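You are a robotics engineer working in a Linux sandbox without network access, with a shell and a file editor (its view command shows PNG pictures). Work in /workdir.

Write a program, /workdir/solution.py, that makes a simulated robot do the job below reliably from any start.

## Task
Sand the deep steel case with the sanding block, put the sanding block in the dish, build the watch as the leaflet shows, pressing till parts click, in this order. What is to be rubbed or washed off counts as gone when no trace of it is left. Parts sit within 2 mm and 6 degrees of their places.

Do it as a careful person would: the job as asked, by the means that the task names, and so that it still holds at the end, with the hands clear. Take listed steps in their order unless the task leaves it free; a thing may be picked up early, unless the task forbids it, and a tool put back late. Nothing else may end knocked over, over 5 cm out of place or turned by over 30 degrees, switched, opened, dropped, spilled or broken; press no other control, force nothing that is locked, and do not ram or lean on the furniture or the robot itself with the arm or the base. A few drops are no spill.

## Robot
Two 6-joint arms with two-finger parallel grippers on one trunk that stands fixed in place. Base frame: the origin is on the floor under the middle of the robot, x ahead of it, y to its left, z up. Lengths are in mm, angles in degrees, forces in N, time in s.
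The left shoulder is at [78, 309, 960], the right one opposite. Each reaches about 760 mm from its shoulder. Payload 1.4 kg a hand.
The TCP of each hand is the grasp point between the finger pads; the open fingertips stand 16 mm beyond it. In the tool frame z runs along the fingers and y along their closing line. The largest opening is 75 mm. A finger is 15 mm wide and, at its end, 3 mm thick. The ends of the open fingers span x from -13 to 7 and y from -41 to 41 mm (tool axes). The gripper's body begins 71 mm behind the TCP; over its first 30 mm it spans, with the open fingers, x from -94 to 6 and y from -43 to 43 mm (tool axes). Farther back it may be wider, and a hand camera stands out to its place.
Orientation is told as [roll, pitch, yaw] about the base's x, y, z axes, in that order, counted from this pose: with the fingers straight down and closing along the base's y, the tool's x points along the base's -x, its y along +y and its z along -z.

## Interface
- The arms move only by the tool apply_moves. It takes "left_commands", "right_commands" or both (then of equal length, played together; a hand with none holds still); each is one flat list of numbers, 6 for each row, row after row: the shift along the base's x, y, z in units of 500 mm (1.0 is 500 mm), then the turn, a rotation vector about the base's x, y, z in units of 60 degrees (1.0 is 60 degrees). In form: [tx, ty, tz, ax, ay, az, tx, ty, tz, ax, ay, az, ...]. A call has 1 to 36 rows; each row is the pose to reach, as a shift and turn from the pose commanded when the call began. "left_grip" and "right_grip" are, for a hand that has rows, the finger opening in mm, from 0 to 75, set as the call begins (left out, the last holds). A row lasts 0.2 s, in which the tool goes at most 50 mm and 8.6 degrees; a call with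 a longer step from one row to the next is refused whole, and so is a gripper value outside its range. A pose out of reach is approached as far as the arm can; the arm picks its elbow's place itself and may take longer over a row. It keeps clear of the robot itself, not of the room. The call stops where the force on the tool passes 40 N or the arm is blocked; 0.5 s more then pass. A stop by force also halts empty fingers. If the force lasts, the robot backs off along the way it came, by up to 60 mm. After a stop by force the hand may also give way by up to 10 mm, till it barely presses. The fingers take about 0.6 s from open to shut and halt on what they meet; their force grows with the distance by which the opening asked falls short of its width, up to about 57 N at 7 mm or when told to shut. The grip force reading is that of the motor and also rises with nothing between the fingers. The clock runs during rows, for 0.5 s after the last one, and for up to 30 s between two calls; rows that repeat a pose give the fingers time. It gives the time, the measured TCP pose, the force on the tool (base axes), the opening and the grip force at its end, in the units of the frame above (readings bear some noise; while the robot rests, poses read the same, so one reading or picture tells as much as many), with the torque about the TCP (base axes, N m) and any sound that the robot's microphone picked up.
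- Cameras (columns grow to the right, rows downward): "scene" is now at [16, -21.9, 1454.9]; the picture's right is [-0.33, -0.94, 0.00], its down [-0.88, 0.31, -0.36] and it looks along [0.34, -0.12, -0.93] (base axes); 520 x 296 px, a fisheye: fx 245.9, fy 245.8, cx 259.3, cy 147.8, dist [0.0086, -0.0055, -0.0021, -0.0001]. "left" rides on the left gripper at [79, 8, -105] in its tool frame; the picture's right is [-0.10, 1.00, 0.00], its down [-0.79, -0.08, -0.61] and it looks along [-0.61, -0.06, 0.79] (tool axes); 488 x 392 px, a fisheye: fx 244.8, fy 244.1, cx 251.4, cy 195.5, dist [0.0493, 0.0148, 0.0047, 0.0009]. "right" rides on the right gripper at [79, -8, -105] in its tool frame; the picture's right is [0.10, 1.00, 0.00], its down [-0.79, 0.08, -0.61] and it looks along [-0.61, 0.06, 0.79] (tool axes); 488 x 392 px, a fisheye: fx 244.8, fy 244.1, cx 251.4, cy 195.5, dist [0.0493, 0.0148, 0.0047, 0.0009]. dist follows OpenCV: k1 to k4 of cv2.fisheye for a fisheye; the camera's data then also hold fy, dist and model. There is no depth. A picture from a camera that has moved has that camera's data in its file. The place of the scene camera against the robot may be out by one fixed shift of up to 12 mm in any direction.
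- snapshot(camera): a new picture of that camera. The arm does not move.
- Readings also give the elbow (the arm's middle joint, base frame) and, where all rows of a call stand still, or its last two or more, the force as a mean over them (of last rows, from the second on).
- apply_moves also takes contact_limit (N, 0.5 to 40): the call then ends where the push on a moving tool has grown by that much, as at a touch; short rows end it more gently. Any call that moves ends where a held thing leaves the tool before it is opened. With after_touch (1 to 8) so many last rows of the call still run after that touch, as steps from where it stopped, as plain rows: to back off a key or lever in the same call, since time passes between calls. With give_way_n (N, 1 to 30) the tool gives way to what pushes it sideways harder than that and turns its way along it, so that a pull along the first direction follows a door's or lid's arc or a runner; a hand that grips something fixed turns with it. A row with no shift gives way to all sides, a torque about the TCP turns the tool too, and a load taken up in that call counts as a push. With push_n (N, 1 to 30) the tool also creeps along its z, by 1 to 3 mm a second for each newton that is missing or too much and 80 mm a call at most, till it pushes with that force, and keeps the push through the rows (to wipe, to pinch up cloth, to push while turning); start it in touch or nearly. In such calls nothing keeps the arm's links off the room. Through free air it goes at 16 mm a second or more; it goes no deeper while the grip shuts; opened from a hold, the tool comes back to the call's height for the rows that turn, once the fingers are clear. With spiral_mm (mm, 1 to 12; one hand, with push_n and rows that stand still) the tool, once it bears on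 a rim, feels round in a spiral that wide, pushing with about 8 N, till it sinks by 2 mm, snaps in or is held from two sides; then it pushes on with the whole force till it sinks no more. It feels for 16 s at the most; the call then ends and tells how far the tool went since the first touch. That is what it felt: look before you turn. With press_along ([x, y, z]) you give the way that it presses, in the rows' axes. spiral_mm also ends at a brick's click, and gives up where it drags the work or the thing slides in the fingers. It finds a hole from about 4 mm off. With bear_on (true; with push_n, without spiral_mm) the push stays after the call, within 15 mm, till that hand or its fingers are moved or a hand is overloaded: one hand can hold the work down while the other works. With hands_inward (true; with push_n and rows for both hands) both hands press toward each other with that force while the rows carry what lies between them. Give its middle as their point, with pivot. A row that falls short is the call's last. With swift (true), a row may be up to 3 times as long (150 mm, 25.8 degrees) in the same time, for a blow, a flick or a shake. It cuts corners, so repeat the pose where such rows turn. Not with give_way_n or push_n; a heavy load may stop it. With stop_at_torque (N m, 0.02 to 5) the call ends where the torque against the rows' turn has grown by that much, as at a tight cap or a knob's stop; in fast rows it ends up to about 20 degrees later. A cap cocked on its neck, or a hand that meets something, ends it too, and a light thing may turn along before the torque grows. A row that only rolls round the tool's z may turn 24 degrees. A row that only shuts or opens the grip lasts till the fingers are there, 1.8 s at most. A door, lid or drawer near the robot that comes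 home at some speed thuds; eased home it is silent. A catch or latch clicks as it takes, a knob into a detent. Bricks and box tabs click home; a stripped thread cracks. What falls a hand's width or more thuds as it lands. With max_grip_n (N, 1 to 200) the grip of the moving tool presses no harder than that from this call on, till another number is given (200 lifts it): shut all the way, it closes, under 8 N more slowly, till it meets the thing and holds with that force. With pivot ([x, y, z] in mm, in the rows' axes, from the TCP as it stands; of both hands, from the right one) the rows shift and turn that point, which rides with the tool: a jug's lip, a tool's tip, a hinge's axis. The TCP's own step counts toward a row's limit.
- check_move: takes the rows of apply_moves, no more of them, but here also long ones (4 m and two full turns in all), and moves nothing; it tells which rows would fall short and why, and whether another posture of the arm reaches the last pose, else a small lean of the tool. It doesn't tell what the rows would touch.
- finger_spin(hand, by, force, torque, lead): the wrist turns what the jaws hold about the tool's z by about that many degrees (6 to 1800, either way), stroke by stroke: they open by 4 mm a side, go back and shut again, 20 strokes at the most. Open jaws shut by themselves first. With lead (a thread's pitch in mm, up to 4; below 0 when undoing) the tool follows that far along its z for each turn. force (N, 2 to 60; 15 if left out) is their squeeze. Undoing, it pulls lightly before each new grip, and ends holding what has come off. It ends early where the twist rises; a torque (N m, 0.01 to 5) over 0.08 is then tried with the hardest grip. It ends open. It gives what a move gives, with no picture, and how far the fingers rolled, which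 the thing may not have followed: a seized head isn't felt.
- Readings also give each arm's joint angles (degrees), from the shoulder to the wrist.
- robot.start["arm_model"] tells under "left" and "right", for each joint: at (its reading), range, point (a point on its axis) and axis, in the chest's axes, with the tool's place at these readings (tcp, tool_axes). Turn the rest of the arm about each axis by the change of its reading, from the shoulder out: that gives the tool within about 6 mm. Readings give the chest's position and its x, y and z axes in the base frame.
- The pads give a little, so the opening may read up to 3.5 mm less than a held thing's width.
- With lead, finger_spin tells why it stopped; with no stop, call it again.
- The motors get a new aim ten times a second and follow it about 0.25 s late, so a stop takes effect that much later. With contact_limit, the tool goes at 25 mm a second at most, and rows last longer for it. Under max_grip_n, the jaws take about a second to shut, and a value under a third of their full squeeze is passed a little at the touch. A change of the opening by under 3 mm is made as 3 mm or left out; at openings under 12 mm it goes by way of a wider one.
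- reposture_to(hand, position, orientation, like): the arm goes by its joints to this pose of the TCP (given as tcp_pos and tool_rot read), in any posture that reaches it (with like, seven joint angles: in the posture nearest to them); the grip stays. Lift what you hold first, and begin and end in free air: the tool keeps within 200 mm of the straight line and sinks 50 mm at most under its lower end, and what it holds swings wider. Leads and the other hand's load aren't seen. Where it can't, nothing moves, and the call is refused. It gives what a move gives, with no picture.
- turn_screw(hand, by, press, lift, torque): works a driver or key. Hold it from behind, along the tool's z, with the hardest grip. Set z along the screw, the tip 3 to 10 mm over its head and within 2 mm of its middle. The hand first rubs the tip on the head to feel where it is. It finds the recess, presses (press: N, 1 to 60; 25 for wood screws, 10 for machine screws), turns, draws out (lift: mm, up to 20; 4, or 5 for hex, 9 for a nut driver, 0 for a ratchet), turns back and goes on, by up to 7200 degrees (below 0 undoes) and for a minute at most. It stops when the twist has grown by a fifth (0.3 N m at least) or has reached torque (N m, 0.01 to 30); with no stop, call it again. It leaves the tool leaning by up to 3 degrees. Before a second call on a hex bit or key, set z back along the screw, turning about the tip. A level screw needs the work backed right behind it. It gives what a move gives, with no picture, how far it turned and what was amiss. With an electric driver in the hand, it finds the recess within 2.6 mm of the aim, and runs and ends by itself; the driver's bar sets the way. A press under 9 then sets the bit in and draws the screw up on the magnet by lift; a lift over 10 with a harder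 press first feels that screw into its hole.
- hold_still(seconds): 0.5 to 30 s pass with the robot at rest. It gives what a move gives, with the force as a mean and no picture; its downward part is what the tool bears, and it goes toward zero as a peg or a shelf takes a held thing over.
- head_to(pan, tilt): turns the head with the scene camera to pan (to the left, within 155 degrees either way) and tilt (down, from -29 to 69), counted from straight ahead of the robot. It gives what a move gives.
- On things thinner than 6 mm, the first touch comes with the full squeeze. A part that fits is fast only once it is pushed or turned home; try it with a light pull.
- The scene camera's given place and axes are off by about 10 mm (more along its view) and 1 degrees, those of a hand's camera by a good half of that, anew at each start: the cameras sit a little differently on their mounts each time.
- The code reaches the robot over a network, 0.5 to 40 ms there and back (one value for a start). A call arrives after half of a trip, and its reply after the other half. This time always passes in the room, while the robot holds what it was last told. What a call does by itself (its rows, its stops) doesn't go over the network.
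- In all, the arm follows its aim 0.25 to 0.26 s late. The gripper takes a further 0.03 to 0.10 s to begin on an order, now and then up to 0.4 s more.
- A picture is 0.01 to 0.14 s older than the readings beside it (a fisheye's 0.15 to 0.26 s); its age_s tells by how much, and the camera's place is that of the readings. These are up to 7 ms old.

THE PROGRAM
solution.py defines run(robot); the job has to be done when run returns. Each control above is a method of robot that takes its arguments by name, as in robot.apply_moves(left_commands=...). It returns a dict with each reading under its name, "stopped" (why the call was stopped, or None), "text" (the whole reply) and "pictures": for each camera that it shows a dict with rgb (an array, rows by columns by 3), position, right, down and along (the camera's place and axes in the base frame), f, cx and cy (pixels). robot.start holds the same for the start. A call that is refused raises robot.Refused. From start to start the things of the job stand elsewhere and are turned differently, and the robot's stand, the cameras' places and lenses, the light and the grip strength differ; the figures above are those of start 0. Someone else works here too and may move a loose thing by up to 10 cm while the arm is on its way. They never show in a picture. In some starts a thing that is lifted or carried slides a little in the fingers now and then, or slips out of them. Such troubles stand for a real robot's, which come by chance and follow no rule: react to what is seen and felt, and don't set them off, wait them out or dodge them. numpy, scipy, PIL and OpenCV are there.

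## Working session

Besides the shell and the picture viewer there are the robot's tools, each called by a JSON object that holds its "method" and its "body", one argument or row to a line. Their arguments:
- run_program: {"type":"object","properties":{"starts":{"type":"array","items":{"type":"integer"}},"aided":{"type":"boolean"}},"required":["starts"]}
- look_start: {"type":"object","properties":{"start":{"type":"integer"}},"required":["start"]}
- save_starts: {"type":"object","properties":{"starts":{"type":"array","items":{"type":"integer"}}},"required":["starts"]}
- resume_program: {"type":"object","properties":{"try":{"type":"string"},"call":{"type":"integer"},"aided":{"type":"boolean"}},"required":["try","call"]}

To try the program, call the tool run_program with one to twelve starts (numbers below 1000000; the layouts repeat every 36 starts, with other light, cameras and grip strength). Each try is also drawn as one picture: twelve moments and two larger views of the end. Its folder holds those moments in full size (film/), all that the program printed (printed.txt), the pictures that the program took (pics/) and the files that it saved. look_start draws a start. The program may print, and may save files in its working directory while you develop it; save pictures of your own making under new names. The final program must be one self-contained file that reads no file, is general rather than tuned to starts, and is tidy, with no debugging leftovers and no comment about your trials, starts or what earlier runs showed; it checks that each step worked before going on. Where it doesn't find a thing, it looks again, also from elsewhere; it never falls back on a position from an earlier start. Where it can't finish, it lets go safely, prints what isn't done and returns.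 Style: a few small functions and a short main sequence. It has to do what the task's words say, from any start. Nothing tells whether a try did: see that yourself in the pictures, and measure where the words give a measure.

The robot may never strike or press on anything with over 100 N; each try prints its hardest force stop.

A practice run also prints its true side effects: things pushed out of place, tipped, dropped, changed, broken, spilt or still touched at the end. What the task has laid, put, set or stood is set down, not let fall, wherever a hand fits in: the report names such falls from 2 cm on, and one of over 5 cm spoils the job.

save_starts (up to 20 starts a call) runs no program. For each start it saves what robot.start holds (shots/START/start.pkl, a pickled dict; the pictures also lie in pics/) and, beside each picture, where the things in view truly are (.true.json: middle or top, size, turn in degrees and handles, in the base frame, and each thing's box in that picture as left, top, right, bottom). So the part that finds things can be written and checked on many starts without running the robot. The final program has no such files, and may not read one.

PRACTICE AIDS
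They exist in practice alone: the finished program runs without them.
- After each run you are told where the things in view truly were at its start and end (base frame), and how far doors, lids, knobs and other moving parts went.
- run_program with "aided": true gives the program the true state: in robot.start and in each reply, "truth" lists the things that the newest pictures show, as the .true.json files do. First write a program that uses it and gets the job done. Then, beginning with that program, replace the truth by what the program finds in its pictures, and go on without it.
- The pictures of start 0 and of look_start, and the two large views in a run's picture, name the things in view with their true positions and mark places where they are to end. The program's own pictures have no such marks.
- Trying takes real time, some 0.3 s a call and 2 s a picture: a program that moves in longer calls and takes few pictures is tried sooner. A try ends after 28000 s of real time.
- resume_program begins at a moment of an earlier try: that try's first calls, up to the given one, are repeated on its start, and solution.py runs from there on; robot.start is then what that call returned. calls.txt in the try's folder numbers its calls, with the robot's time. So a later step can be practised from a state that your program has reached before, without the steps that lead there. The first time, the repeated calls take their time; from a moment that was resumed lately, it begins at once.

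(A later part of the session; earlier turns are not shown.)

```bash
cd /workdir; cat src/10_geometry.py src/20_shapes.py src/25_things.py src/30_view.py
```

```text
"""Sands the watch case, puts the sanding block in the dish and builds the watch."""
from functools import cached_property

import cv2
import numpy as np
from numpy.linalg import inv, norm
from scipy.ndimage import gaussian_filter1d
from scipy.optimize import linprog
from scipy.signal import fftconvolve
from scipy.spatial.transform import Rotation

# ------------------------------------------------------------------ frames (4x4; mm and degrees)

UP = np.array([0.0, 0.0, 1.0])
FINGERS_DOWN = np.diag([-1.0, 1.0, -1.0])
TABLE = 740.0  # the level that each arm's readings are tied to when it looks at the holder


class Trouble(Exception):
    """A step did not work."""


def frame(rot=np.eye(3), pos=(0, 0, 0)):
    pose = np.eye(4)
    pose[:3, :3], pose[:3, 3] = rot, pos
    return pose


def turn(vector):
    return Rotation.from_rotvec(vector, degrees=True).as_matrix()


def turn_of(pose):
    return Rotation.from_matrix(pose[..., :3, :3]).as_rotvec(degrees=True)


def at(x=0.0, y=0.0, z=0.0, yaw=0.0):
    return frame(turn([0, 0, yaw]), (x, y, z))


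def yaw_of(pose):
    """Taken from the y axis, so that a tool's yaw does not depend on its lean."""
    return np.degrees(np.arctan2(-pose[..., 0, 1], pose[..., 1, 1]))


def tilt_of(pose):
    return np.degrees(np.arccos(np.clip(pose[2, 2], -1, 1)))


def levelled(pose, z=None):
    return at(pose[0, 3], pose[1, 3], pose[2, 3] if z is None else z, yaw_of(pose))


def carry(pose, points):
    return np.asarray(points, float) @ pose[:3, :3].T + pose[:3, 3]


def wrap(angle):
    return (angle + 180) % 360 - 180


def apart(a, b):
    """Distance of two frames, seen from above."""
    return norm(a[:2, 3] - b[:2, 3])


def between(start, end, share):
    return frame(turn(share * turn_of(end @ inv(start))) @ start[:3, :3],
                 start[:3, 3] + share * (end[:3, 3] - start[:3, 3]))


def polar(radius, angle):
    return radius * np.array([np.cos(np.radians(angle)), np.sin(np.radians(angle))])


def rect(x0, x1, y0, y1):
    return np.array([[x0, y0], [x1, y0], [x1, y1], [x0, y1]], float)


def rounded(half_x, half_y, radius, steps=5):
    angles = np.radians([90 * (corner + share) for corner in range(4) for share in np.linspace(0, 1, steps)])
    centres = np.repeat([[1, 1], [-1, 1], [-1, -1], [1, -1]], steps, 0) * [half_x - radius, half_y - radius]
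    return centres + radius * np.c_[np.cos(angles), np.sin(angles)]


def disc(radius, x=0.0, y=0.0, sides=48):
    angles = np.arange(sides) * 2 * np.pi / sides
    return [x, y] + radius / np.cos(np.pi / sides) * np.c_[np.cos(angles), np.sin(angles)]


# ------------------------------------------------------------------ shapes

# How the colour changes from outside an edge to inside it
YELLOW, WOOD, BLUE, WHITE = (.5, .5, -1), (.7, 0, -.7), (-.8, 0, .4), (0, .2, .6)
LIGHT, DARK, PLATE, LEATHER = (.33, .33, .33), (-.33, -.33, -.33), (0, 0, -1), (.7, -1, -.1)
STEEL, LUG, CHINA, GOLD, EITHER = (-.5, -.5, 1), (-.3, -.3, 1), (.7, .2, -.3), (.6, .4, -.2), (0, 0, 0)
VEIL = (130, 135, 130)  # not a change, but the colour that the glass draws its background to


def prism_edges(outline, foot, top, rim=None, crease=None, base=None, gap=2.5):
    """Samples of a prism's top outline, of its top edges seen from the front and of its foot.

    Each row holds a point, its tangent, two normals (the edge shows where just one of them faces
    the camera), the way out and the colour change.
    """
    rows = []
    for start, end in zip(outline, np.roll(outline, -1, 0)):
        along = np.r_[(end - start) / norm(end - start), 0]
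        out = np.cross(along, UP)
        count = max(1, round(norm(end - start) / gap))
        for share in (np.arange(count) + .5) / count:
            point = start + share * (end - start)
            kinds = ((top, UP, out, out + UP, rim), (top, UP, -out, out, crease), (foot, out, -UP, out - UP, base))
            rows += [[*point, z, *along, *one, *other, *way, *colour]
                     for z, one, other, way, colour in kinds if colour]
    return np.reshape(rows, (-1, 18))


def flat_edges(outline, z, colour, gap=2.5):
    """Samples of an outline that is drawn on a level face."""
    return prism_edges(outline, z, z, colour, colour, gap=gap)


def line_edges(start, end, z, colour, half_width=.7):
    """Samples of both sides of a thin line on a level face."""
    side = np.subtract(end, start)[::-1] * [1, -1] * half_width / norm(np.subtract(end, start))
    return flat_edges(np.array([start + side, end + side, end - side, start - side]), z, colour, 2)


class Prism:
    """A convex solid, given by its outline (counterclockwise) and heights, and the edges it shows."""

    def __init__(self, outline, foot, top, *colours, **options):
        self.edges = prism_edges(outline, foot, top, *colours, **options)
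        self.corners = np.array([[*point, z] for point in outline for z in (foot, top)])
        out = (np.roll(outline, -1, 0) - outline) @ [[0, -1], [1, 0]]
        out /= norm(out, axis=1)[:, None]
        self.normals = np.vstack([UP, -UP, np.c_[out, np.zeros(len(out))]])
        self.offsets = np.r_[top, -foot, (out * outline).sum(1)]

    def hides(self, points, eye, grow):
        """Which points have this solid between them and the eye."""
        height = points @ self.normals.T - self.offsets - grow
        rate = (eye - points) @ self.normals.T
        cross = -height / np.where(abs(rate) < 1e-9, 1e-9, rate)
        enter = np.where(rate < 0, cross, 0).max(1, initial=0)
        return enter < np.where(rate >= 0, cross, 1).min(1, initial=1)


def spots(outline, gap=5):
    """Points along an outline."""
    return prism_edges(outline, 0, 0, EITHER, gap=gap)[:, :2]


class Thing:
    """A rigid thing. Its frame lies in its foot; pose is None until it is found.

    It is searched at these yaws by its looks, which are (material, outline) pairs at the given height,
    and by the outlines around it, which are free of the first of those materials.
    """

    def __init__(self, name, solids, marks=(), looks=(), around=(), height=0.0, yaws=(0,), levels=(0,)):
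        self.name, self.solids = name, solids
        self.edges = np.vstack([solid.edges for solid in solids] + list(marks))
        self.corners = np.reshape([corner for solid in solids for corner in solid.corners], (-1, 3))
        self.looks = [(material, spots(outline), True) for material, outline in looks]
        self.looks += [(looks[0][0], spots(outline), False) for outline in around]
        self.height, self.yaws, self.levels = height, yaws, levels
        self.centre = (self.corners.min(0, initial=99) + self.corners.max(0, initial=-99)) / 2
        self.pose = None

    @property
    def middle(self):
        return carry(self.pose, self.centre)

    def covers(self, points):
        """Which points lie in its bounding box or just over it."""
        return (abs(carry(inv(self.pose), points) - self.centre) < np.ptp(self.corners, axis=0) / 2 + (0, 0, 8)).all(1)


class Part(Thing):
    """A thing to be gripped, with this width and force, at one of its grips (frames for the fingertips).

    The fingers may sink so far below a grip. A part of the watch has a seat on the case; where the
    fingers don't fit in, it is let go by drop above that.
    """

    def __init__(self, *shape, width, grips, force=15, sink=0.0, seat=None, drop=0.0, **search):
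        super().__init__(*shape, **search)
        self.width, self.grips, self.force, self.sink = width, grips, force, sink
        self.seat, self.drop = seat, drop


CASE_FOOT = 21.7  # how high the holder bears the case
FLOOR, RIM = 2.8, 11.3  # heights in the case
DISH_FLOOR = 4
HALF_TURN, FULL_TURN = range(0, 180, 6), range(0, 360, 6)


def side_grips(height, places):
    return [at(x, 0, height, yaw) for x in places for yaw in (0, 180)]


def mirrored(half):
    return np.array([(x, -y) for x, y in half] + [(x, y) for x, y in half[::-1] if y], float)


def make_holder():
    """The holder has the case's middle as its origin; x points to the crown and y to twelve o'clock."""
    return Thing("holder", [
        Prism(rect(-32.2, 30.4, -144.1, 104.5), 0, 6.8, PLATE, LIGHT, gap=4),
        Prism(rect(-24.8, 24.8, -22.7, 22.7), 6.8, 21.4, YELLOW, LIGHT, YELLOW),
        Prism(rect(-5.4, 5.4, -138.1, 98.2), 6.8, 21.6, YELLOW, LIGHT),
        *(Prism(disc(2.6, x, y, 8), 21.4, 28.5) for x in (-17.5, 17.5) for y in (-16.5, 16.5))],
        looks=[("yellow", rect(-2, 2, -130, -35)), ("yellow", rect(-2, 2, 35, 90))], around=[rect(-45, 18, -150, 110)],
        height=19, yaws=range(-45, 46, 3))


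def make_case():
    ring = disc(1, sides=12)
    wall = [Prism(np.array([18.4 * a, 20.8 * a, 20.8 * b, 18.4 * b]), 0, RIM) for a, b in zip(ring, np.roll(ring, -1, 0))]
    lugs = [rect(*sorted((10.9 * x, 13.6 * x)), *sorted((17 * y, 29.6 * y))) for x in (1, -1) for y in (1, -1)]
    return Thing("case", [Prism(disc(19, sides=12), 0, FLOOR), *wall, Prism(rect(21, 26.5, -2.5, 2.5), 2, 7),
                          *(Prism(lug, 1, 5.4) for lug in lugs)],
                 [prism_edges(disc(21.4), 2.4, 9.3, None, None, STEEL), *(flat_edges(lug, 5.4, LUG, 1.3) for lug in lugs)])


def make_trays():
    board = Thing("parts board", [Prism(rect(-67.6, 67.6, -60, 60), 0, 7.6, WOOD, LIGHT, gap=3),
                                  *(Prism(disc(14, x, y, 16), 7.6, 17) for x in (-35, 35) for y in (-28, 28))],
                  looks=[("wood", rect(-62, 62, -54, 54))], around=[rect(-76, 76, -69, 69)], height=7, yaws=HALF_TURN)
    rest = Thing("strap rest", [Prism(rect(-59.7, 59.7, -44.7, 44.7), 0, 8.5, WOOD, LIGHT, gap=3),
                                *(Prism(rect(x - 3, x + 3, -38, 38), 8.5, 17) for x in (-34, 0, 34))],
                 looks=[("wood", rect(-54, 54, -39, 39))], around=[rect(-68, 68, -54, 54)], height=8, yaws=HALF_TURN)
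    walls = [rect(-45, 45, y, y + 4) for y in (-40, 36)] + [rect(x, x + 4, -40, 40) for x in (-45, 41)]
    dish = Thing("dish", [Prism(rounded(44, 39, 17), 0, DISH_FLOOR), *(Prism(wall, DISH_FLOOR, 14) for wall in walls)],
                 [prism_edges(rounded(44.8, 39.4, 17), 0, 15.4, CHINA)],
                 [("white", rounded(39, 34, 14))], [rounded(56, 51, 24)], 13, HALF_TURN)
    return board, rest, dish


def make_block():
    return Part("sanding block", [Prism(rect(-21.3, 21.3, -12.3, 12.3), 0, 22, PLATE)],
                [flat_edges(rect(-17.3, 17.3, -6.8, 6.8), 22, YELLOW, 1.5)],
                [("yellow", rect(-14, 14, -4, 4)), ("dark", rect(-20, 20, -11, 11))], [rect(-23, 23, -13, 13)],
                22, HALF_TURN, width=24.5, grips=side_grips(6, [0]), force=200)


def make_round_parts():
    def part(name, solids, marks, looks, height, width, grip, seat, drop=0.0):
        return Part(name, solids, marks, *looks, height=height, levels=(0, 17), width=width,
                    grips=[at(z=grip, yaw=yaw) for yaw in range(0, 360, 15)], seat=at(z=seat), drop=drop)

    hands = [line_edges(polar(3, angle), polar(length, angle), 6.8, LIGHT, 1) for length, angle in ((14, 30), (9.5, 145))]
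    numerals = [line_edges(middle - (0, 1.9), middle + (0, 1.9), 6.35, LIGHT, 1.2)
                for middle in (polar(12.8, 90 - 30 * hour) for hour in (1, 3, 4, 5, 6, 7, 8, 9))]
    face = [("blue", disc(16, sides=16))], [disc(23.5, sides=16)]
    return (part("movement ring", [Prism(disc(18.7), 0, 4.1, WHITE, WHITE)],
                 [flat_edges(disc(14.35)[::-1], 4.1, WHITE)], [], 4, 36.5, .8, FLOOR, 9.5),
            part("dial", [Prism(disc(18.05), 5.2, 6.35, BLUE, BLUE), Prism(disc(13, sides=16), 0, 5.2)],
                 hands + numerals, face, 6, 36, 2.8, FLOOR, 7.2),
            part("glass", [Prism(disc(20.35), 1.4, 3.7, VEIL, None, VEIL)], [], [], 3, 39, .8, RIM),
            part("bezel", [Prism(disc(22.7), 0, 6.3, EITHER)],
                 [flat_edges(disc(18.75)[::-1], 6.8, GOLD)], [], 6, 45.5, 2.2, RIM - .5))


def make_straps():
    """A strap has the end that goes between the lugs as its origin, and x along it."""
    def strap(name, half, seam, marks, places, side):
        length = half[-1][0]
        stitches = [line_edges((6, 8.8 * y), (seam[0], seam[1] * y), 3.8, LIGHT) for y in (1, -1)]
        looks = [("leather", rect(x - 12, x + 12, -4, 4)) for x in (length / 2, 16, length - 18)]
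        around = [rect(-7, length + 7, -16, 16), rect(-12, -6, -6, 6), rect(length + 6, length + 12, -6, 6)]
        return Part(name, [Prism(mirrored(half), 0, 3.8, LEATHER, None, LEATHER, gap=2)], stitches + marks, looks, around, 3,
                    FULL_TURN, (0, 17), width=20, grips=side_grips(1.5, places), force=12, sink=6,
                    seat=at(0, 22.8 * side, 0, 90 * side))

    buckle = [line_edges(start, end, 3.2, EITHER) for start, end in
              (((72, 11), (84, 11)), ((72, -11), (84, -11)), ((73, 0), (83, 0)), ((84.2, -11), (84.2, 11)))]
    tail = [(0, 10.75), (100.4, 10.25), (106.7, 7.9), (111.4, 5.1), (114, 0)]
    return (strap("buckle strap", [(0, 10.8), (72.2, 10.1)], (56, 8.3), buckle, [22, 30, 38, 46], 1),
            strap("tail strap", tail, (100, 8.15), [], [30, 42, 54, 66, 80], -1))

# ------------------------------------------------------------------ pictures

TABLE_COLOUR = np.array([130.0, 152.0, 182.0])  # pictures are balanced so that the table looks like this
# Each material's log(red / green), log(blue / green) and log(green), and how much these vary
MATERIALS = {"table": ((-.13, .16, 5.0), (.04, .05, .35)), "yellow": ((.02, -.7, 5.3), (.08, .2, .4)),
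             "dark": ((-.03, .05, 4.4), (.04, .07, .3)), "wood": ((.13, -.2, 5.0), (.05, .07, .35)),
             "leather": ((.16, -.02, 4.35), (.06, .06, .3)), "white": ((-.03, .03, 5.45), (.04, .05, .2)),
             "blue": ((-.3, .45, 4.4), (.11, .13, .35)), "grey": ((.02, -.07, 5.0), (.04, .05, .15))}


def colour_balance(view):
    """The gain that gives the table, the bluest of the large things in view, its colour."""
    colours = view.picture["rgb"][view.hidden == 0] + 1.0
    colours = colours[colours.sum(1) > 200]
    blueness = (colours[:, 2] - colours[:, 0]) / colours.sum(1)
    return TABLE_COLOUR / np.median(colours[blueness > np.percentile(blueness, 85)], 0)


def camera_pose(picture):
    left, _, right = np.linalg.svd(np.array([picture["right"], picture["down"], picture["along"]]).T)
    return frame(left @ right, picture["position"])


class View:
    """A fisheye picture with the camera's pose in the room."""

    def __init__(self, picture, pose, balance=1.0, angles=None):
        self.picture, self.pose, self.balance, self.angles = picture, pose, balance, angles
        self.things = []  # those that were seen in it
        self.hidden = (cv2.blur(picture["rgb"].max(2), (5, 5)) < 4).astype(np.uint8)
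        self.hidden = cv2.dilate(self.hidden, np.ones((9, 9)))

    @cached_property
    def rgb(self):
        return (self.picture["rgb"] * self.balance).astype(np.float32)

    @cached_property
    def materials(self):
        """For each material, how likely each pixel is of it."""
        red, green, blue = np.log(cv2.GaussianBlur(self.rgb, (0, 0), .6) + 8).transpose(2, 0, 1)
        colour = np.dstack([red - green, blue - green, green])
        likeness = np.array([(1 + (((colour - mean) / spread) ** 2).sum(2) / 4) ** -3
                             for mean, spread in MATERIALS.values()], np.float32)
        return dict(zip(MATERIALS, likeness / (likeness.sum(0) + .004)))

    def project(self, points):
        lens, local = self.picture, carry(inv(self.pose), points)
        radius = np.hypot(local[..., 0], local[..., 1]) + 1e-12
        angle = np.arctan2(radius, local[..., 2])
        scale = angle * np.polyval([*lens["dist"][::-1], 1], angle ** 2) / radius
        return local[..., :2] * scale[..., None] * [lens["f"], lens["fy"]] + [lens["cx"], lens["cy"]]

    def hide(self, corners):
        hull = cv2.convexHull(np.round(self.project(corners)).astype(np.int32))
        cv2.fillConvexPoly(self.hidden, hull, 1)
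        cv2.polylines(self.hidden, [hull], True, 1, 4)

    def shows(self, pixels):
        column, row = np.moveaxis(np.round(pixels).astype(int), -1, 0)
        rows, columns = self.hidden.shape
        inside = (column > 3) & (column < columns - 4) & (row > 3) & (row < rows - 4)
        return inside & (self.hidden[row * inside, column * inside] == 0)

    def sharpness(self, points):
        """How many pixels a square millimetre of a level face covers there."""
        sight = self.pose[:3, 3] - points
        return self.shows(self.project(points)) * self.picture["f"] ** 2 * sight[..., 2] / norm(sight, axis=-1) ** 3

    def sample(self, pixels, image=None):
        return cv2.remap(self.rgb if image is None else image, pixels.astype(np.float32), None, cv2.INTER_CUBIC,
                         borderMode=cv2.BORDER_REPLICATE)

    def visible_edges(self, thing, pose, others):
        """The thing's edge samples that the camera can see, and how many it could see at best."""
        eye = carry(inv(pose), self.pose[:3, 3])
        sight = thing.edges[:, :3] - eye
        edges = thing.edges[(thing.edges[:, 6:9] * sight).sum(1) * (thing.edges[:, 9:12] * sight).sum(1) < 0]
        for solid in thing.solids:
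            edges = edges[~solid.hides(edges[:, :3], eye, -.4)]
        possible = len(edges)
        edges = edges[self.shows(self.project(carry(pose, edges[:, :3])))]
        for other in others:
            back = inv(other.pose)
            for solid in other.solids:
                edges = edges[~solid.hides(carry(back @ pose, edges[:, :3]), carry(back, self.pose[:3, 3]), -.3)]
        return edges, possible

    def contrasts(self, edges, pose, reach):
        """Each edge sample's pixel and normal, and how strongly the edge shows at steps along that normal."""
        points = carry(pose, edges[:, :3])
        pixels = self.project(points)
        along, out = (self.project(points + .1 * edges[:, k:k + 3] @ pose[:3, :3].T) - pixels for k in (3, 12))
        along /= norm(along, axis=1)[:, None] + 1e-12
        normal = along[:, ::-1] * [1, -1]
        normal *= np.sign((out * normal).sum(1))[:, None]
        steps = np.arange(-reach - 2.5, reach + 2.6, .5)
        line = pixels[:, None] + steps[:, None] * normal[:, None]
        profile = np.mean([self.sample(line + side * along[:, None]) for side in (-1.3, 0, 1.3)], 0)
        colour, blur = edges[:, None, 15:], 1.0
        if colour.max() > 2:
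            hue, light = colour - colour.mean(2, keepdims=True), profile.mean(2, keepdims=True)
            hue = hue - profile + light
            colour, blur = 2 * hue / (norm(hue, axis=2, keepdims=True) + 10) + np.interp(light, [55, 100], [.8, 0]), 2.0
        change = -2 * gaussian_filter1d(profile, blur, axis=1, order=1, mode="nearest")
        return pixels, normal, steps, np.where(colour.any(2), (change * colour).sum(2), norm(change, axis=2) / 1.7)

    def trace(self, edges, pose, reach):
        """Looks for each edge sample within so many pixels: gives its place, normal and strength."""
        pixels, normal, steps, score = self.contrasts(edges, pose, reach)
        peaks = np.maximum(score, 0) * (score >= np.roll(score, 1, 1)) * (score > np.roll(score, -1, 1))
        best = 4 + np.argmax((np.sqrt(peaks) * np.exp(-.5 * (steps / reach) ** 2))[:, 4:-4], 1)
        rows = np.arange(len(best))
        before, peak, after = (score[rows, best + k] for k in (-1, 0, 1))
        fine = np.clip(.5 * (before - after) / np.minimum(before - 2 * peak + after, -1e-6), -1, 1)
        return pixels + (steps[best] + .5 * fine)[:, None] * normal, normal, peaks[rows, best]

    def vote(self, thing, guess, span, others=()):
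        """Shifts and turns a guess in its own plane, by up to span (mm, mm, degrees), to where most edges show."""
        edges, _ = self.visible_edges(thing, guess, others)
        if len(edges) < 6:
            return guess
        pixels, normal, steps, score = self.contrasts(edges, guess, 16)
        centred = guess @ at(*thing.centre)
        rates = [((self.project(carry(centred @ at(*unit), edges[:, :3] - thing.centre)) - pixels) * normal).sum(1)
                 for unit in np.eye(4)[[0, 1, 3]]]
        moves = np.stack(np.meshgrid(*(np.arange(-most, most + .1, .5) for most in span)), -1).reshape(-1, 3)
        index = np.clip(2 * (moves @ rates - steps[0]) + .5, 0, len(steps) - 1).astype(int)
        support = np.tanh(score.clip(0) / 8)[np.arange(len(edges)), index].sum(1)
        x, y, yaw = moves[np.argmax(support * (1 - .06 * ((moves / np.maximum(span, 1)) ** 2).sum(1)))]
        return centred @ at(x, y, 0, yaw) @ at(*-thing.centre)

    def fit(self, thing, guess, spread, reaches=(5, 3, 2, 2), others=()):
        """Fits the thing's edges; spread is the doubt of the guess (shifts, then turns, in its axes).

        Gives the pose and the share of the edges that were found there.
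        """
        state, doubt = np.zeros(6), np.array(spread, float) ** -2

        def pose(values):
            return guess @ frame(turn(values[3:]), values[:3])

        def misses(values):
            return ((self.project(carry(pose(values), edges[:, :3])) - pixels) * normal).sum(1)

        for reach in reaches:
            edges, possible = self.visible_edges(thing, pose(state), others)
            if len(edges) < 6:
                return guess, 0.0
            pixels, normal, strength = self.trace(edges, pose(state), reach)
            for _ in range(4):
                miss = misses(state)
                slope = np.array([misses(state + 1e-3 * unit) - miss for unit in np.eye(6)]) * 1e3
                weight = np.clip(strength / 8, 0, 1) ** 2 / (1 + (4 * miss / reach) ** 2) ** 2 * 4 / reach ** 2
                state -= np.linalg.solve(slope * weight @ slope.T + np.diag(doubt),
                                         slope @ (weight * miss) + doubt * state)
        found = (abs(misses(state)) < .8) & (strength > 3)
        return pose(state), found.sum() / max(len(found), .35 * possible)
```

```bash
cd /workdir; cat src/35_search.py src/40_arm.py
```

```text
# ------------------------------------------------------------------ searching

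CELL = 2.0
GRID = np.stack(np.meshgrid(np.arange(100, 800, CELL), np.arange(-650, 550, CELL), indexing="ij"), -1)


def cells(points):
    """Indices of the map's cells under these points."""
    index = np.clip((points[..., :2] - GRID[0, 0]) / CELL + .5, 0, np.subtract(GRID.shape[:2], 1)).astype(int)
    return index[..., 0], index[..., 1]


def level(z):
    return np.dstack([GRID, np.full(GRID.shape[:2], z)])


def agreement(thing, shares):
    """How well the shares of the materials along a thing's outlines agree with its looks."""
    return np.prod([share if wanted else (1 - share) ** 2 for (*_, wanted), share in zip(thing.looks, shares)], 0)


def by_colours(view, thing, pixels, clear):
    """Rows of x, y, yaw and how well the colours there agree with the thing's looks; pixels are those of the map."""
    maps = {material: np.where(clear, view.sample(pixels, view.materials[material]), .3) for material, *_ in thing.looks}
    material, points, _ = thing.looks[0]
    starts = GRID[maps[material] > .5]
    starts, found = starts[::len(starts) // 2500 + 1], []
    for yaw in thing.yaws:
        spin = turn([0, 0, yaw])[:2, :2].T
        origins = starts - points[0] @ spin
        shares = [maps[material][cells(origins[:, None] + spots @ spin)].mean(1) for material, spots, _ in thing.looks]
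        found.append(np.c_[origins, np.full(len(origins), yaw), agreement(thing, shares)])
    return np.vstack(found)


def by_roundness(view, thing, pixels, clear):
    """The same for a round part that shines or is clear: how well the edges there follow its outline."""
    picture = cv2.GaussianBlur(view.sample(pixels), (0, 0), .6)
    picture -= .85 * picture.mean(2, keepdims=True)
    slope = np.gradient(picture, axis=0) + 1j * np.gradient(picture, axis=1)
    offsets = CELL * (np.arange(-14, 15)[:, None] + 1j * np.arange(-14, 15))
    band = np.exp(-(abs(offsets) - thing.width / 2) ** 2 / 4)
    scores = fftconvolve(clear * (slope ** 2).sum(2) / ((abs(slope) ** 2).sum(2) + 1.5),
                         band / band.sum() * np.exp(-2j * np.angle(offsets)), "same").real
    return np.dstack([GRID, 0 * scores, scores])[scores > .3]


def likely_poses(view, thing, z):
    """A few poses at this height where the view looks most like the thing."""
    points, best = level(z + thing.height), []
    found = (by_colours if thing.looks else by_roundness)(view, thing, view.project(points), view.sharpness(points) > .15)
    while len(best) < 6 and found[:, 3].max(initial=0) > .12:
        x, y, yaw, _ = found[found[:, 3].argmax()]
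        best.append(at(x, y, z, yaw))
        found = found[(norm(found[:, :2] - [x, y], axis=1) > 12) | (abs(wrap(found[:, 2] - yaw)) > 40)]
    return best


def height_map(things):
    """How high these things stand over the table."""
    heights = np.zeros(GRID.shape[:2], np.float32)
    solids = [carry(thing.pose, solid.corners) for thing in things for solid in thing.solids]
    for corners in sorted(solids, key=lambda corners: corners[:, 2].mean()):
        outline = np.round((corners[:, 1::-1] - GRID[0, 0, ::-1]) / CELL * 16).astype(np.int32)
        cv2.fillConvexPoly(heights, cv2.convexHull(outline), max(corners[1::2, 2].mean() - TABLE, 1), shift=4)
    return heights


def resting(thing, pose, heights):
    """The pose in which the thing rests on these heights, under or over its given one."""
    middle = thing.edges[:, :2].mean(0)
    sole = np.vstack([(thing.edges[:, :2] - middle) * share for share in (.5, .95)])
    centre = levelled(pose @ at(*middle), TABLE)
    under = heights[cells(carry(centre, np.c_[sole, 0 * sole[:, 0]]))]
    rise_x, rise_y, z = linprog([0, 0, 1], -np.c_[sole, np.ones(len(sole))], -under, bounds=[(-.6, .6)] * 2 + [(0, 99)]).x
    return centre @ frame(turn(np.degrees(np.arctan([rise_y, -rise_x, 0]))), z * UP) @ at(*-middle)


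def likeness(view, thing, pose):
    """How well the colours at this pose agree with the thing's looks; what is hidden counts half in its favour."""
    shares = []
    for material, points, wanted in thing.looks:
        pixels = view.project(carry(pose, np.c_[points, np.full(len(points), thing.height)]))
        seen = view.sample(pixels[None], view.materials[material])[0, view.shows(pixels)].clip(0, 1)
        shares.append((seen.sum() + (.7 if wanted else .1)) / (len(seen) + 1))
    return np.sqrt(agreement(thing, shares))


def turned_to_twelve(view, pose):
    """The dial's pose with y toward twelve o'clock, from its hands at ten past ten and its ring of numerals."""
    def brightness(marks):
        radius, angle, z = np.transpose(marks)
        angles = np.radians(yaws[:, None] + angle)
        pixels = view.project(carry(pose, np.dstack([radius * np.cos(angles), radius * np.sin(angles), z + 0 * angles])))
        shown = view.shows(pixels)
        return (view.sample(pixels)[..., 0] * shown).sum(1) / np.maximum(shown.sum(1), 1)

    yaws = np.arange(0, 360, .5)
    hands = brightness([(radius, angle, 6.8) for radius in range(3, 10) for angle in (30, 145)])
    numerals = brightness([(radius, angle, 6.35) for radius in (11.7, 12.7, 13.7) for angle in range(0, 360, 30)])
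    return pose @ at(yaw=yaws[np.argmax(gaussian_filter1d(hands + 3 * numerals, 4, mode="wrap"))])


def turned_to_lugs(view, case, pose):
    """The case's pose turned to where its lugs show best; this needs a view along them."""
    def contrast(yaw):
        outside, inside = (view.sample(view.project(carry(pose @ at(yaw=yaw), lugs[:, :3] + side * lugs[:, 12:15]))[None])[0]
                           for side in (.6, -.6))
        change = ((inside - outside) * LUG).sum(1)
        return (change / np.sqrt(abs(change) + 4)).sum()

    lugs = view.visible_edges(case, pose, ())[0]
    lugs = lugs[norm(lugs[:, :2], axis=1) > 23] * np.r_[np.ones(14), 0, np.ones(3)]
    if len(lugs) < 10:
        return pose
    yaws = np.arange(-12, 12.1, .5)
    return pose @ at(yaw=yaws[np.argmax(gaussian_filter1d([contrast(yaw) for yaw in yaws], 2))])

# ------------------------------------------------------------------ the arms

JOINTS = [0, 1, 3, 4, 5, 6]  # the third reading is no joint on these arms
STIFFNESS = np.array([80, 80, 80, 10, 10, 10.0])  # N m a radian
SAG = np.array([0, -.18, .12, -.39, 0, 0])  # degrees that a joint gives for each mm that a degree lifts the tool
TIP = (0, 0, 17)  # between the fingertips
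CRUISE = TABLE + 46  # nothing but the leaflets stands this high


def fingertips(yaw, lean):
    """The tool's pose with its fingertips' lowest corner at the origin; lean points them away from the camera."""
    corner, inset = np.interp(lean, [-8, 8], [-5.5, 6.5]), np.interp(lean, [-25, -8, 8, 30], [-1, -3, 3, 1.5])
    tool = frame(turn([0, -lean, 0]) @ FINGERS_DOWN) @ at(-corner, 0, -17)
    return at(yaw=yaw) @ at(-inset) @ tool


def finger_outline(width):
    """The fingers' outline as the hand camera sees it, in the tool's frame."""
    rows, sight = [], np.array([-.5, 0, .86])
    lines = (((6.5, 2.62, 16), (6.5, 7.39, -10.86), (0, 1, 0), 12), ((6.5, .3, 16), (6.5, 2.3, 16), (0, 0, 1), 4),
             ((6.5, 7.39, -10.86), (6.65, 15.12, -30), (0, 1, 0), 20), ((6.5, 0, 16), (-5.57, 0, 16), (0, -1, 0), 5),
             ((-5.57, 0, 16), (-30, .68, -12), (0, -1, 0), 20))
    for side in ([1, 1, 1], [1, -1, 1]):
        for start, end, out, count in lines:
            start, end = (np.add(point, [0, width / 2, 0]) * side for point in (start, end))
            rows += [[*(start + share * (end - start)), *(end - start) / norm(end - start), *sight, *-sight,
                      *np.multiply(out, side), *DARK] for share in (np.arange(count) + .5) / count]
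    return Thing("fingers", [], [np.array(rows)])


def hand_hulls(width):
    """Corners of the convex pieces of the hand: two for each finger, the body and the camera."""
    tip = [(x, y, 16) for x in (6.5, -5.6) for y in (0, 2.6)]
    middle = [(x, y, -11) for x in (6.5, -30) for y in (0, 7.4)]
    root = [(7, 0, -56), (7, 27, -56), (-60, 0, -40), (-60, 20, -50)]
    fingers = [np.add(piece, [0, width / 2, 0]) * [1, side, 1]
               for side in (1, -1) for piece in (tip + middle, middle + root)]
    body = [(x, y, z) for x in (-94, -45, 8) for y in (-66, 0, 66) for z in (-60, -100)]
    camera = [(x, y, z) for x in (65, 101) for y in (-28, 28) for z in (-92, -125)]
    return [*fingers, np.array(body, float), np.array(camera, float)]


class Chain:
    """An arm's kinematics; each method takes any number of poses at once."""

    def __init__(self, model, chest):
        self.home, self.limits = np.array(model["at"])[JOINTS], np.array(model["range"])[JOINTS]
        self.axes = np.array(model["axis"])[JOINTS]
        self.axes /= norm(self.axes, axis=1)[:, None]
        self.points = np.array(model["point"])[JOINTS] + chest
        left, _, right = np.linalg.svd(np.array(model["tool_axes"]).T)
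        self.tool = frame(left @ right, np.add(model["tcp"], chest))

    def forward(self, angles):
        """The tool's pose and how it changes with each joint (mm and degrees a degree)."""
        pose = np.broadcast_to(np.eye(4), (*angles.shape[:-1], 4, 4))
        axes, points = [], []
        for k, (axis, point) in enumerate(zip(self.axes, self.points)):
            axes.append(pose[..., :3, :3] @ axis)
            points.append(pose[..., :3, :3] @ point + pose[..., :3, 3])
            cross = np.zeros((4, 4))
            cross[:3, :3], cross[:3, 3] = np.cross(np.eye(3), axis), np.cross(point, axis)
            angle = np.radians(angles[..., k] - self.home[k])[..., None, None]
            pose = pose @ (np.eye(4) + np.sin(angle) * cross + (1 - np.cos(angle)) * cross @ cross)
        pose = pose @ self.tool
        rates = [np.concatenate([np.radians(np.cross(axis, pose[..., :3, 3] - point)), axis], -1)
                 for axis, point in zip(axes, points)]
        return pose, np.stack(rates, -1)

    def bearing(self, pose):
        return np.degrees(np.arctan2(pose[..., 1, 3] - self.points[0, 1], pose[..., 0, 3] - self.points[0, 0]))

    def solve(self, pose):
        """Joint angles for a pose; far beyond the limits where it is out of reach."""
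        swing = self.bearing(pose) - self.bearing(self.tool)
        angles = np.broadcast_to([0, 50, 60, 60, 90, 0.0], (*pose.shape[:-2], 6)).copy()
        angles[..., 0] = wrap(self.home[0] + swing * self.axes[0, 2])
        angles[..., 5] = wrap(self.home[5] + (yaw_of(pose) - yaw_of(self.tool) - swing) * self.axes[5, 2])
        for _ in range(14):
            now, rates = self.forward(angles)
            miss = np.concatenate([pose[..., :3, 3] - now[..., :3, 3], turn_of(pose @ inv(now))], -1)
            step = np.linalg.solve(rates + 1e-9 * np.eye(6), miss[..., None])[..., 0]
            angles += step * 20 / np.maximum(abs(step).max(-1, keepdims=True), 20)
        return np.where(abs(miss).max(-1, keepdims=True) < .05, angles, 999)

    def room(self, angles):
        """Degrees to the nearest limit or to a nearly straight elbow."""
        return np.minimum(angles - self.limits[:, 0] - [0, 0, 10, 0, 0, 0], self.limits[:, 1] - angles).min(-1)


class Arm:
    """One arm. Its joints are read with offsets and its place with a shift; looks at known things tell both."""

    def __init__(self, robot, side):
        self.robot, self.side = robot, side
        self.chain = Chain(robot.start["arm_model"][side], np.array(robot.start["chest position"]))
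        self.errors = np.array([0, -2.1, 1.2, .8, 0, 0, 6, 0, -3])
        self.doubt = np.diag([1.5, .7, .7, 2.5, 2.5, 3, 20, 20, 10]) ** 2
        self.balance, self.tied, self.heard = 1.0, False, ""
        self.shunned = []  # tool poses at which something went wrong
        self.load = self.held = None  # the thing in the fingers, and its pose in the tool's frame
        self.note(robot.start)
        self.aim = self.read
        self.mount = self.find_mount(robot.start["pictures"][side])

    def find_mount(self, picture):
        """Where the camera truly sits on the hand, from the outline of the fingers."""
        given = inv(self.read) @ camera_pose(picture)
        view, fingers = View(picture, given), finger_outline(self.width)
        fits = [view.fit(fingers, at(*shift), (4, 4, 4, .5, .5, .5), (16, 12, 8, 5, 3, 2))
                for shift in (np.zeros(3), *6 * np.eye(3), *-6 * np.eye(3))]
        return inv(max(fits, key=lambda fit: fit[1])[0]) @ given

    def note(self, reply):
        rot = Rotation.from_euler("xyz", reply[self.side + "_tool_rot"], degrees=True).as_matrix()
        self.read = frame(rot @ FINGERS_DOWN, reply[self.side + "_tcp_pos"])
        self.angles = self.chain.solve(self.read)
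        if self.angles[0] == 999:
            self.angles = np.array(reply[self.side + "_joint angles"])[JOINTS]
        self.width = reply[self.side + "_grip_width"]
        self.heard += "".join(line for line in reply["text"].splitlines() if line.startswith("heard"))

    def sag(self, angles):
        return SAG * self.chain.forward(angles)[1][..., 2, :]

    def truly(self, angles, errors):
        """Where the tool truly is at these readings of the joints."""
        pose = self.chain.forward(angles + errors[..., :6] + self.sag(angles))[0]
        pose[..., :3, 3] += errors[..., 6:]
        return pose

    def joints(self, pose):
        """What the joints read when the tool truly is at this pose."""
        angles = self.chain.solve(at(*-self.errors[6:]) @ pose) - self.errors[:6]
        return angles - self.sag(angles - self.sag(angles))

    @property
    def pose(self):
        return self.truly(self.angles, self.errors)

    def look(self):
        picture = self.robot.snapshot(camera=self.side)["pictures"][self.side]
        view = View(picture, self.pose @ self.mount, self.balance, self.angles)
        for hull in hand_hulls(self.width)[:-1]:
            view.hide(carry(self.pose, hull))
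        return view

    def anchor(self, view, seen, known):
        """Learns from a fixed thing that is seen elsewhere than it is known to be."""
        trials = self.errors + 1e-2 * np.vstack([np.zeros(9), np.eye(9)])
        gaps = inv(known) @ self.truly(view.angles, trials) @ self.mount @ inv(view.pose) @ seen
        misses = np.c_[gaps[:, :3, 3], turn_of(gaps)]
        rates = (misses[1:] - misses[0]).T * 1e2
        noise = np.array([.15, .15, .2, .15, .25, .1]) * max(norm(view.pose[:3, 3] - seen[:3, 3]) / 170, 1) ** 2
        self.doubt += np.diag([.1, .1, .1, .2, .2, .2, .3, .3, .3]) ** 2
        gain = self.doubt @ rates.T @ inv(rates @ self.doubt @ rates.T + np.diag(noise ** 2))
        self.errors = self.errors - gain @ misses[0]
        self.doubt -= gain @ rates @ self.doubt
        view.pose = self.truly(view.angles, self.errors) @ self.mount

    def play(self, aims, step=45, opening=None, **options):
        """Commands these poses (as the motors read them) at up to step mm a row; tells whether all were run."""
        if opening is not None:
            options[self.side + "_grip"] = float(np.clip(opening, 0, 75))
        path = []
        for start, end in zip([self.aim, *aims], aims):
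            count = int(max(norm(end[:3, 3] - start[:3, 3]) / step, norm(turn_of(end @ inv(start))) / 8)) + 1
            path += [between(start, end, (k + 1) / count) for k in range(count)]
        for first in range(0, len(path), 36):
            rows = path[first:first + 36]
            options[self.side + "_commands"] = [
                float(number) for aim in rows
                for number in (*(aim[:3, 3] - self.aim[:3, 3]) / 500, *turn_of(aim @ inv(self.aim)) / 60)]
            reply = self.robot.apply_moves(**options)
            self.note(reply)
            stopped = reply["stopped"] or "out of reach" in reply["text"]
            self.aim = self.read if stopped else rows[-1]
            if self.load and self.width < self.load.width - 6:
                lost, self.load = self.load, None
                lost.pose = levelled(self.pose @ self.held, TABLE)
                raise Trouble(f"the {lost.name} slipped out")
            if stopped:
                return False
        return True

    def rise(self, by, step=12):
        return self.play([at(z=by) @ self.aim] * 2, step)

    def grip(self, opening, rows=4, **options):
        return self.play([self.aim] * rows, opening=opening, **options)

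    def lowest(self, poses):
        """The height of the lowest point of the fingertips and the load, at these tool poses."""
        points = [TIP, *(carry(self.held, self.load.corners) if self.load else ())]
        return (poses[..., 2, :3] @ np.transpose(points)).min(-1) + poses[..., 2, 3]

    def travel(self, pose, opening=None):
        """Rises over the things on the table and swings by the joints to a pose, or to over it."""
        if self.lowest(self.pose) < CRUISE - 5:
            self.rise(CRUISE - self.lowest(self.pose))
        goal = self.joints(at(z=max(CRUISE - self.lowest(pose), 0)) @ pose)
        if self.chain.room(goal) < -8:
            self.shunned.append(pose)
            raise Trouble(f"the {self.side} arm can't reach")
        rows = int(1.6 * norm((goal - self.angles) / [3, 3, 3, 5, 5, 5])) + 2
        shares = np.sin(np.arange(rows + 1) / rows * np.pi / 2) ** 2
        path = self.chain.forward(self.angles + shares[:, None] * (goal - self.angles))[0]
        path[:, 2, 3] += np.interp(shares, [0, 1], self.lowest(path[[0, -1]])) - self.lowest(path)
        if not self.play([*path[1:], path[-1]], opening=opening):
            self.shunned.append(pose)
            raise Trouble(f"the {self.side} arm was stopped on its way")
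        if norm(self.aim[:3, 3] - self.read[:3, 3]) > 7:
            self.aim = self.read

    def park(self):
        pose = at(260, 420 * np.sign(self.chain.points[0, 1]), TABLE + 180) @ fingertips(0, 0)
        if apart(self.pose, pose) > 40:
            self.travel(pose)

    def arrive(self, pose):
        """Comes down on a pose with all joints moving, and makes up for the lag that they show on the way."""
        angles = self.joints(pose)
        starts = self.joints(np.array([frame(turn([*tilt, 0]) @ pose[:3, :3], pose[:3, 3] + 19 * UP)
                                       for tilt in disc(4, sides=12)]))
        best = np.argmax(np.minimum(abs(starts - angles).min(1), self.chain.room(starts) + 3))
        start, end = self.chain.forward(np.array([starts[best], angles]))[0]
        self.play([start, start, *[between(start, end, .6)] * 2], 8)
        lag = frame((self.aim @ inv(self.read))[:3, :3] @ end[:3, :3], end[:3, 3] + self.aim[:3, 3] - self.read[:3, 3])
        self.play([lag] * 2, 3)

    def straining(self, angles, force, point):
        """The aim at which the soft joints, held at these angles, put just this force on a point of the tool."""
        pose, rates = self.chain.forward(angles)
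        moment = np.cross(pose[..., :3, :3] @ point, force)
        torques = (np.concatenate([np.degrees(force), moment], -1)[..., None] * rates).sum(-2)
        return self.chain.forward(angles + np.degrees(torques / 1000 / STIFFNESS))[0]
```

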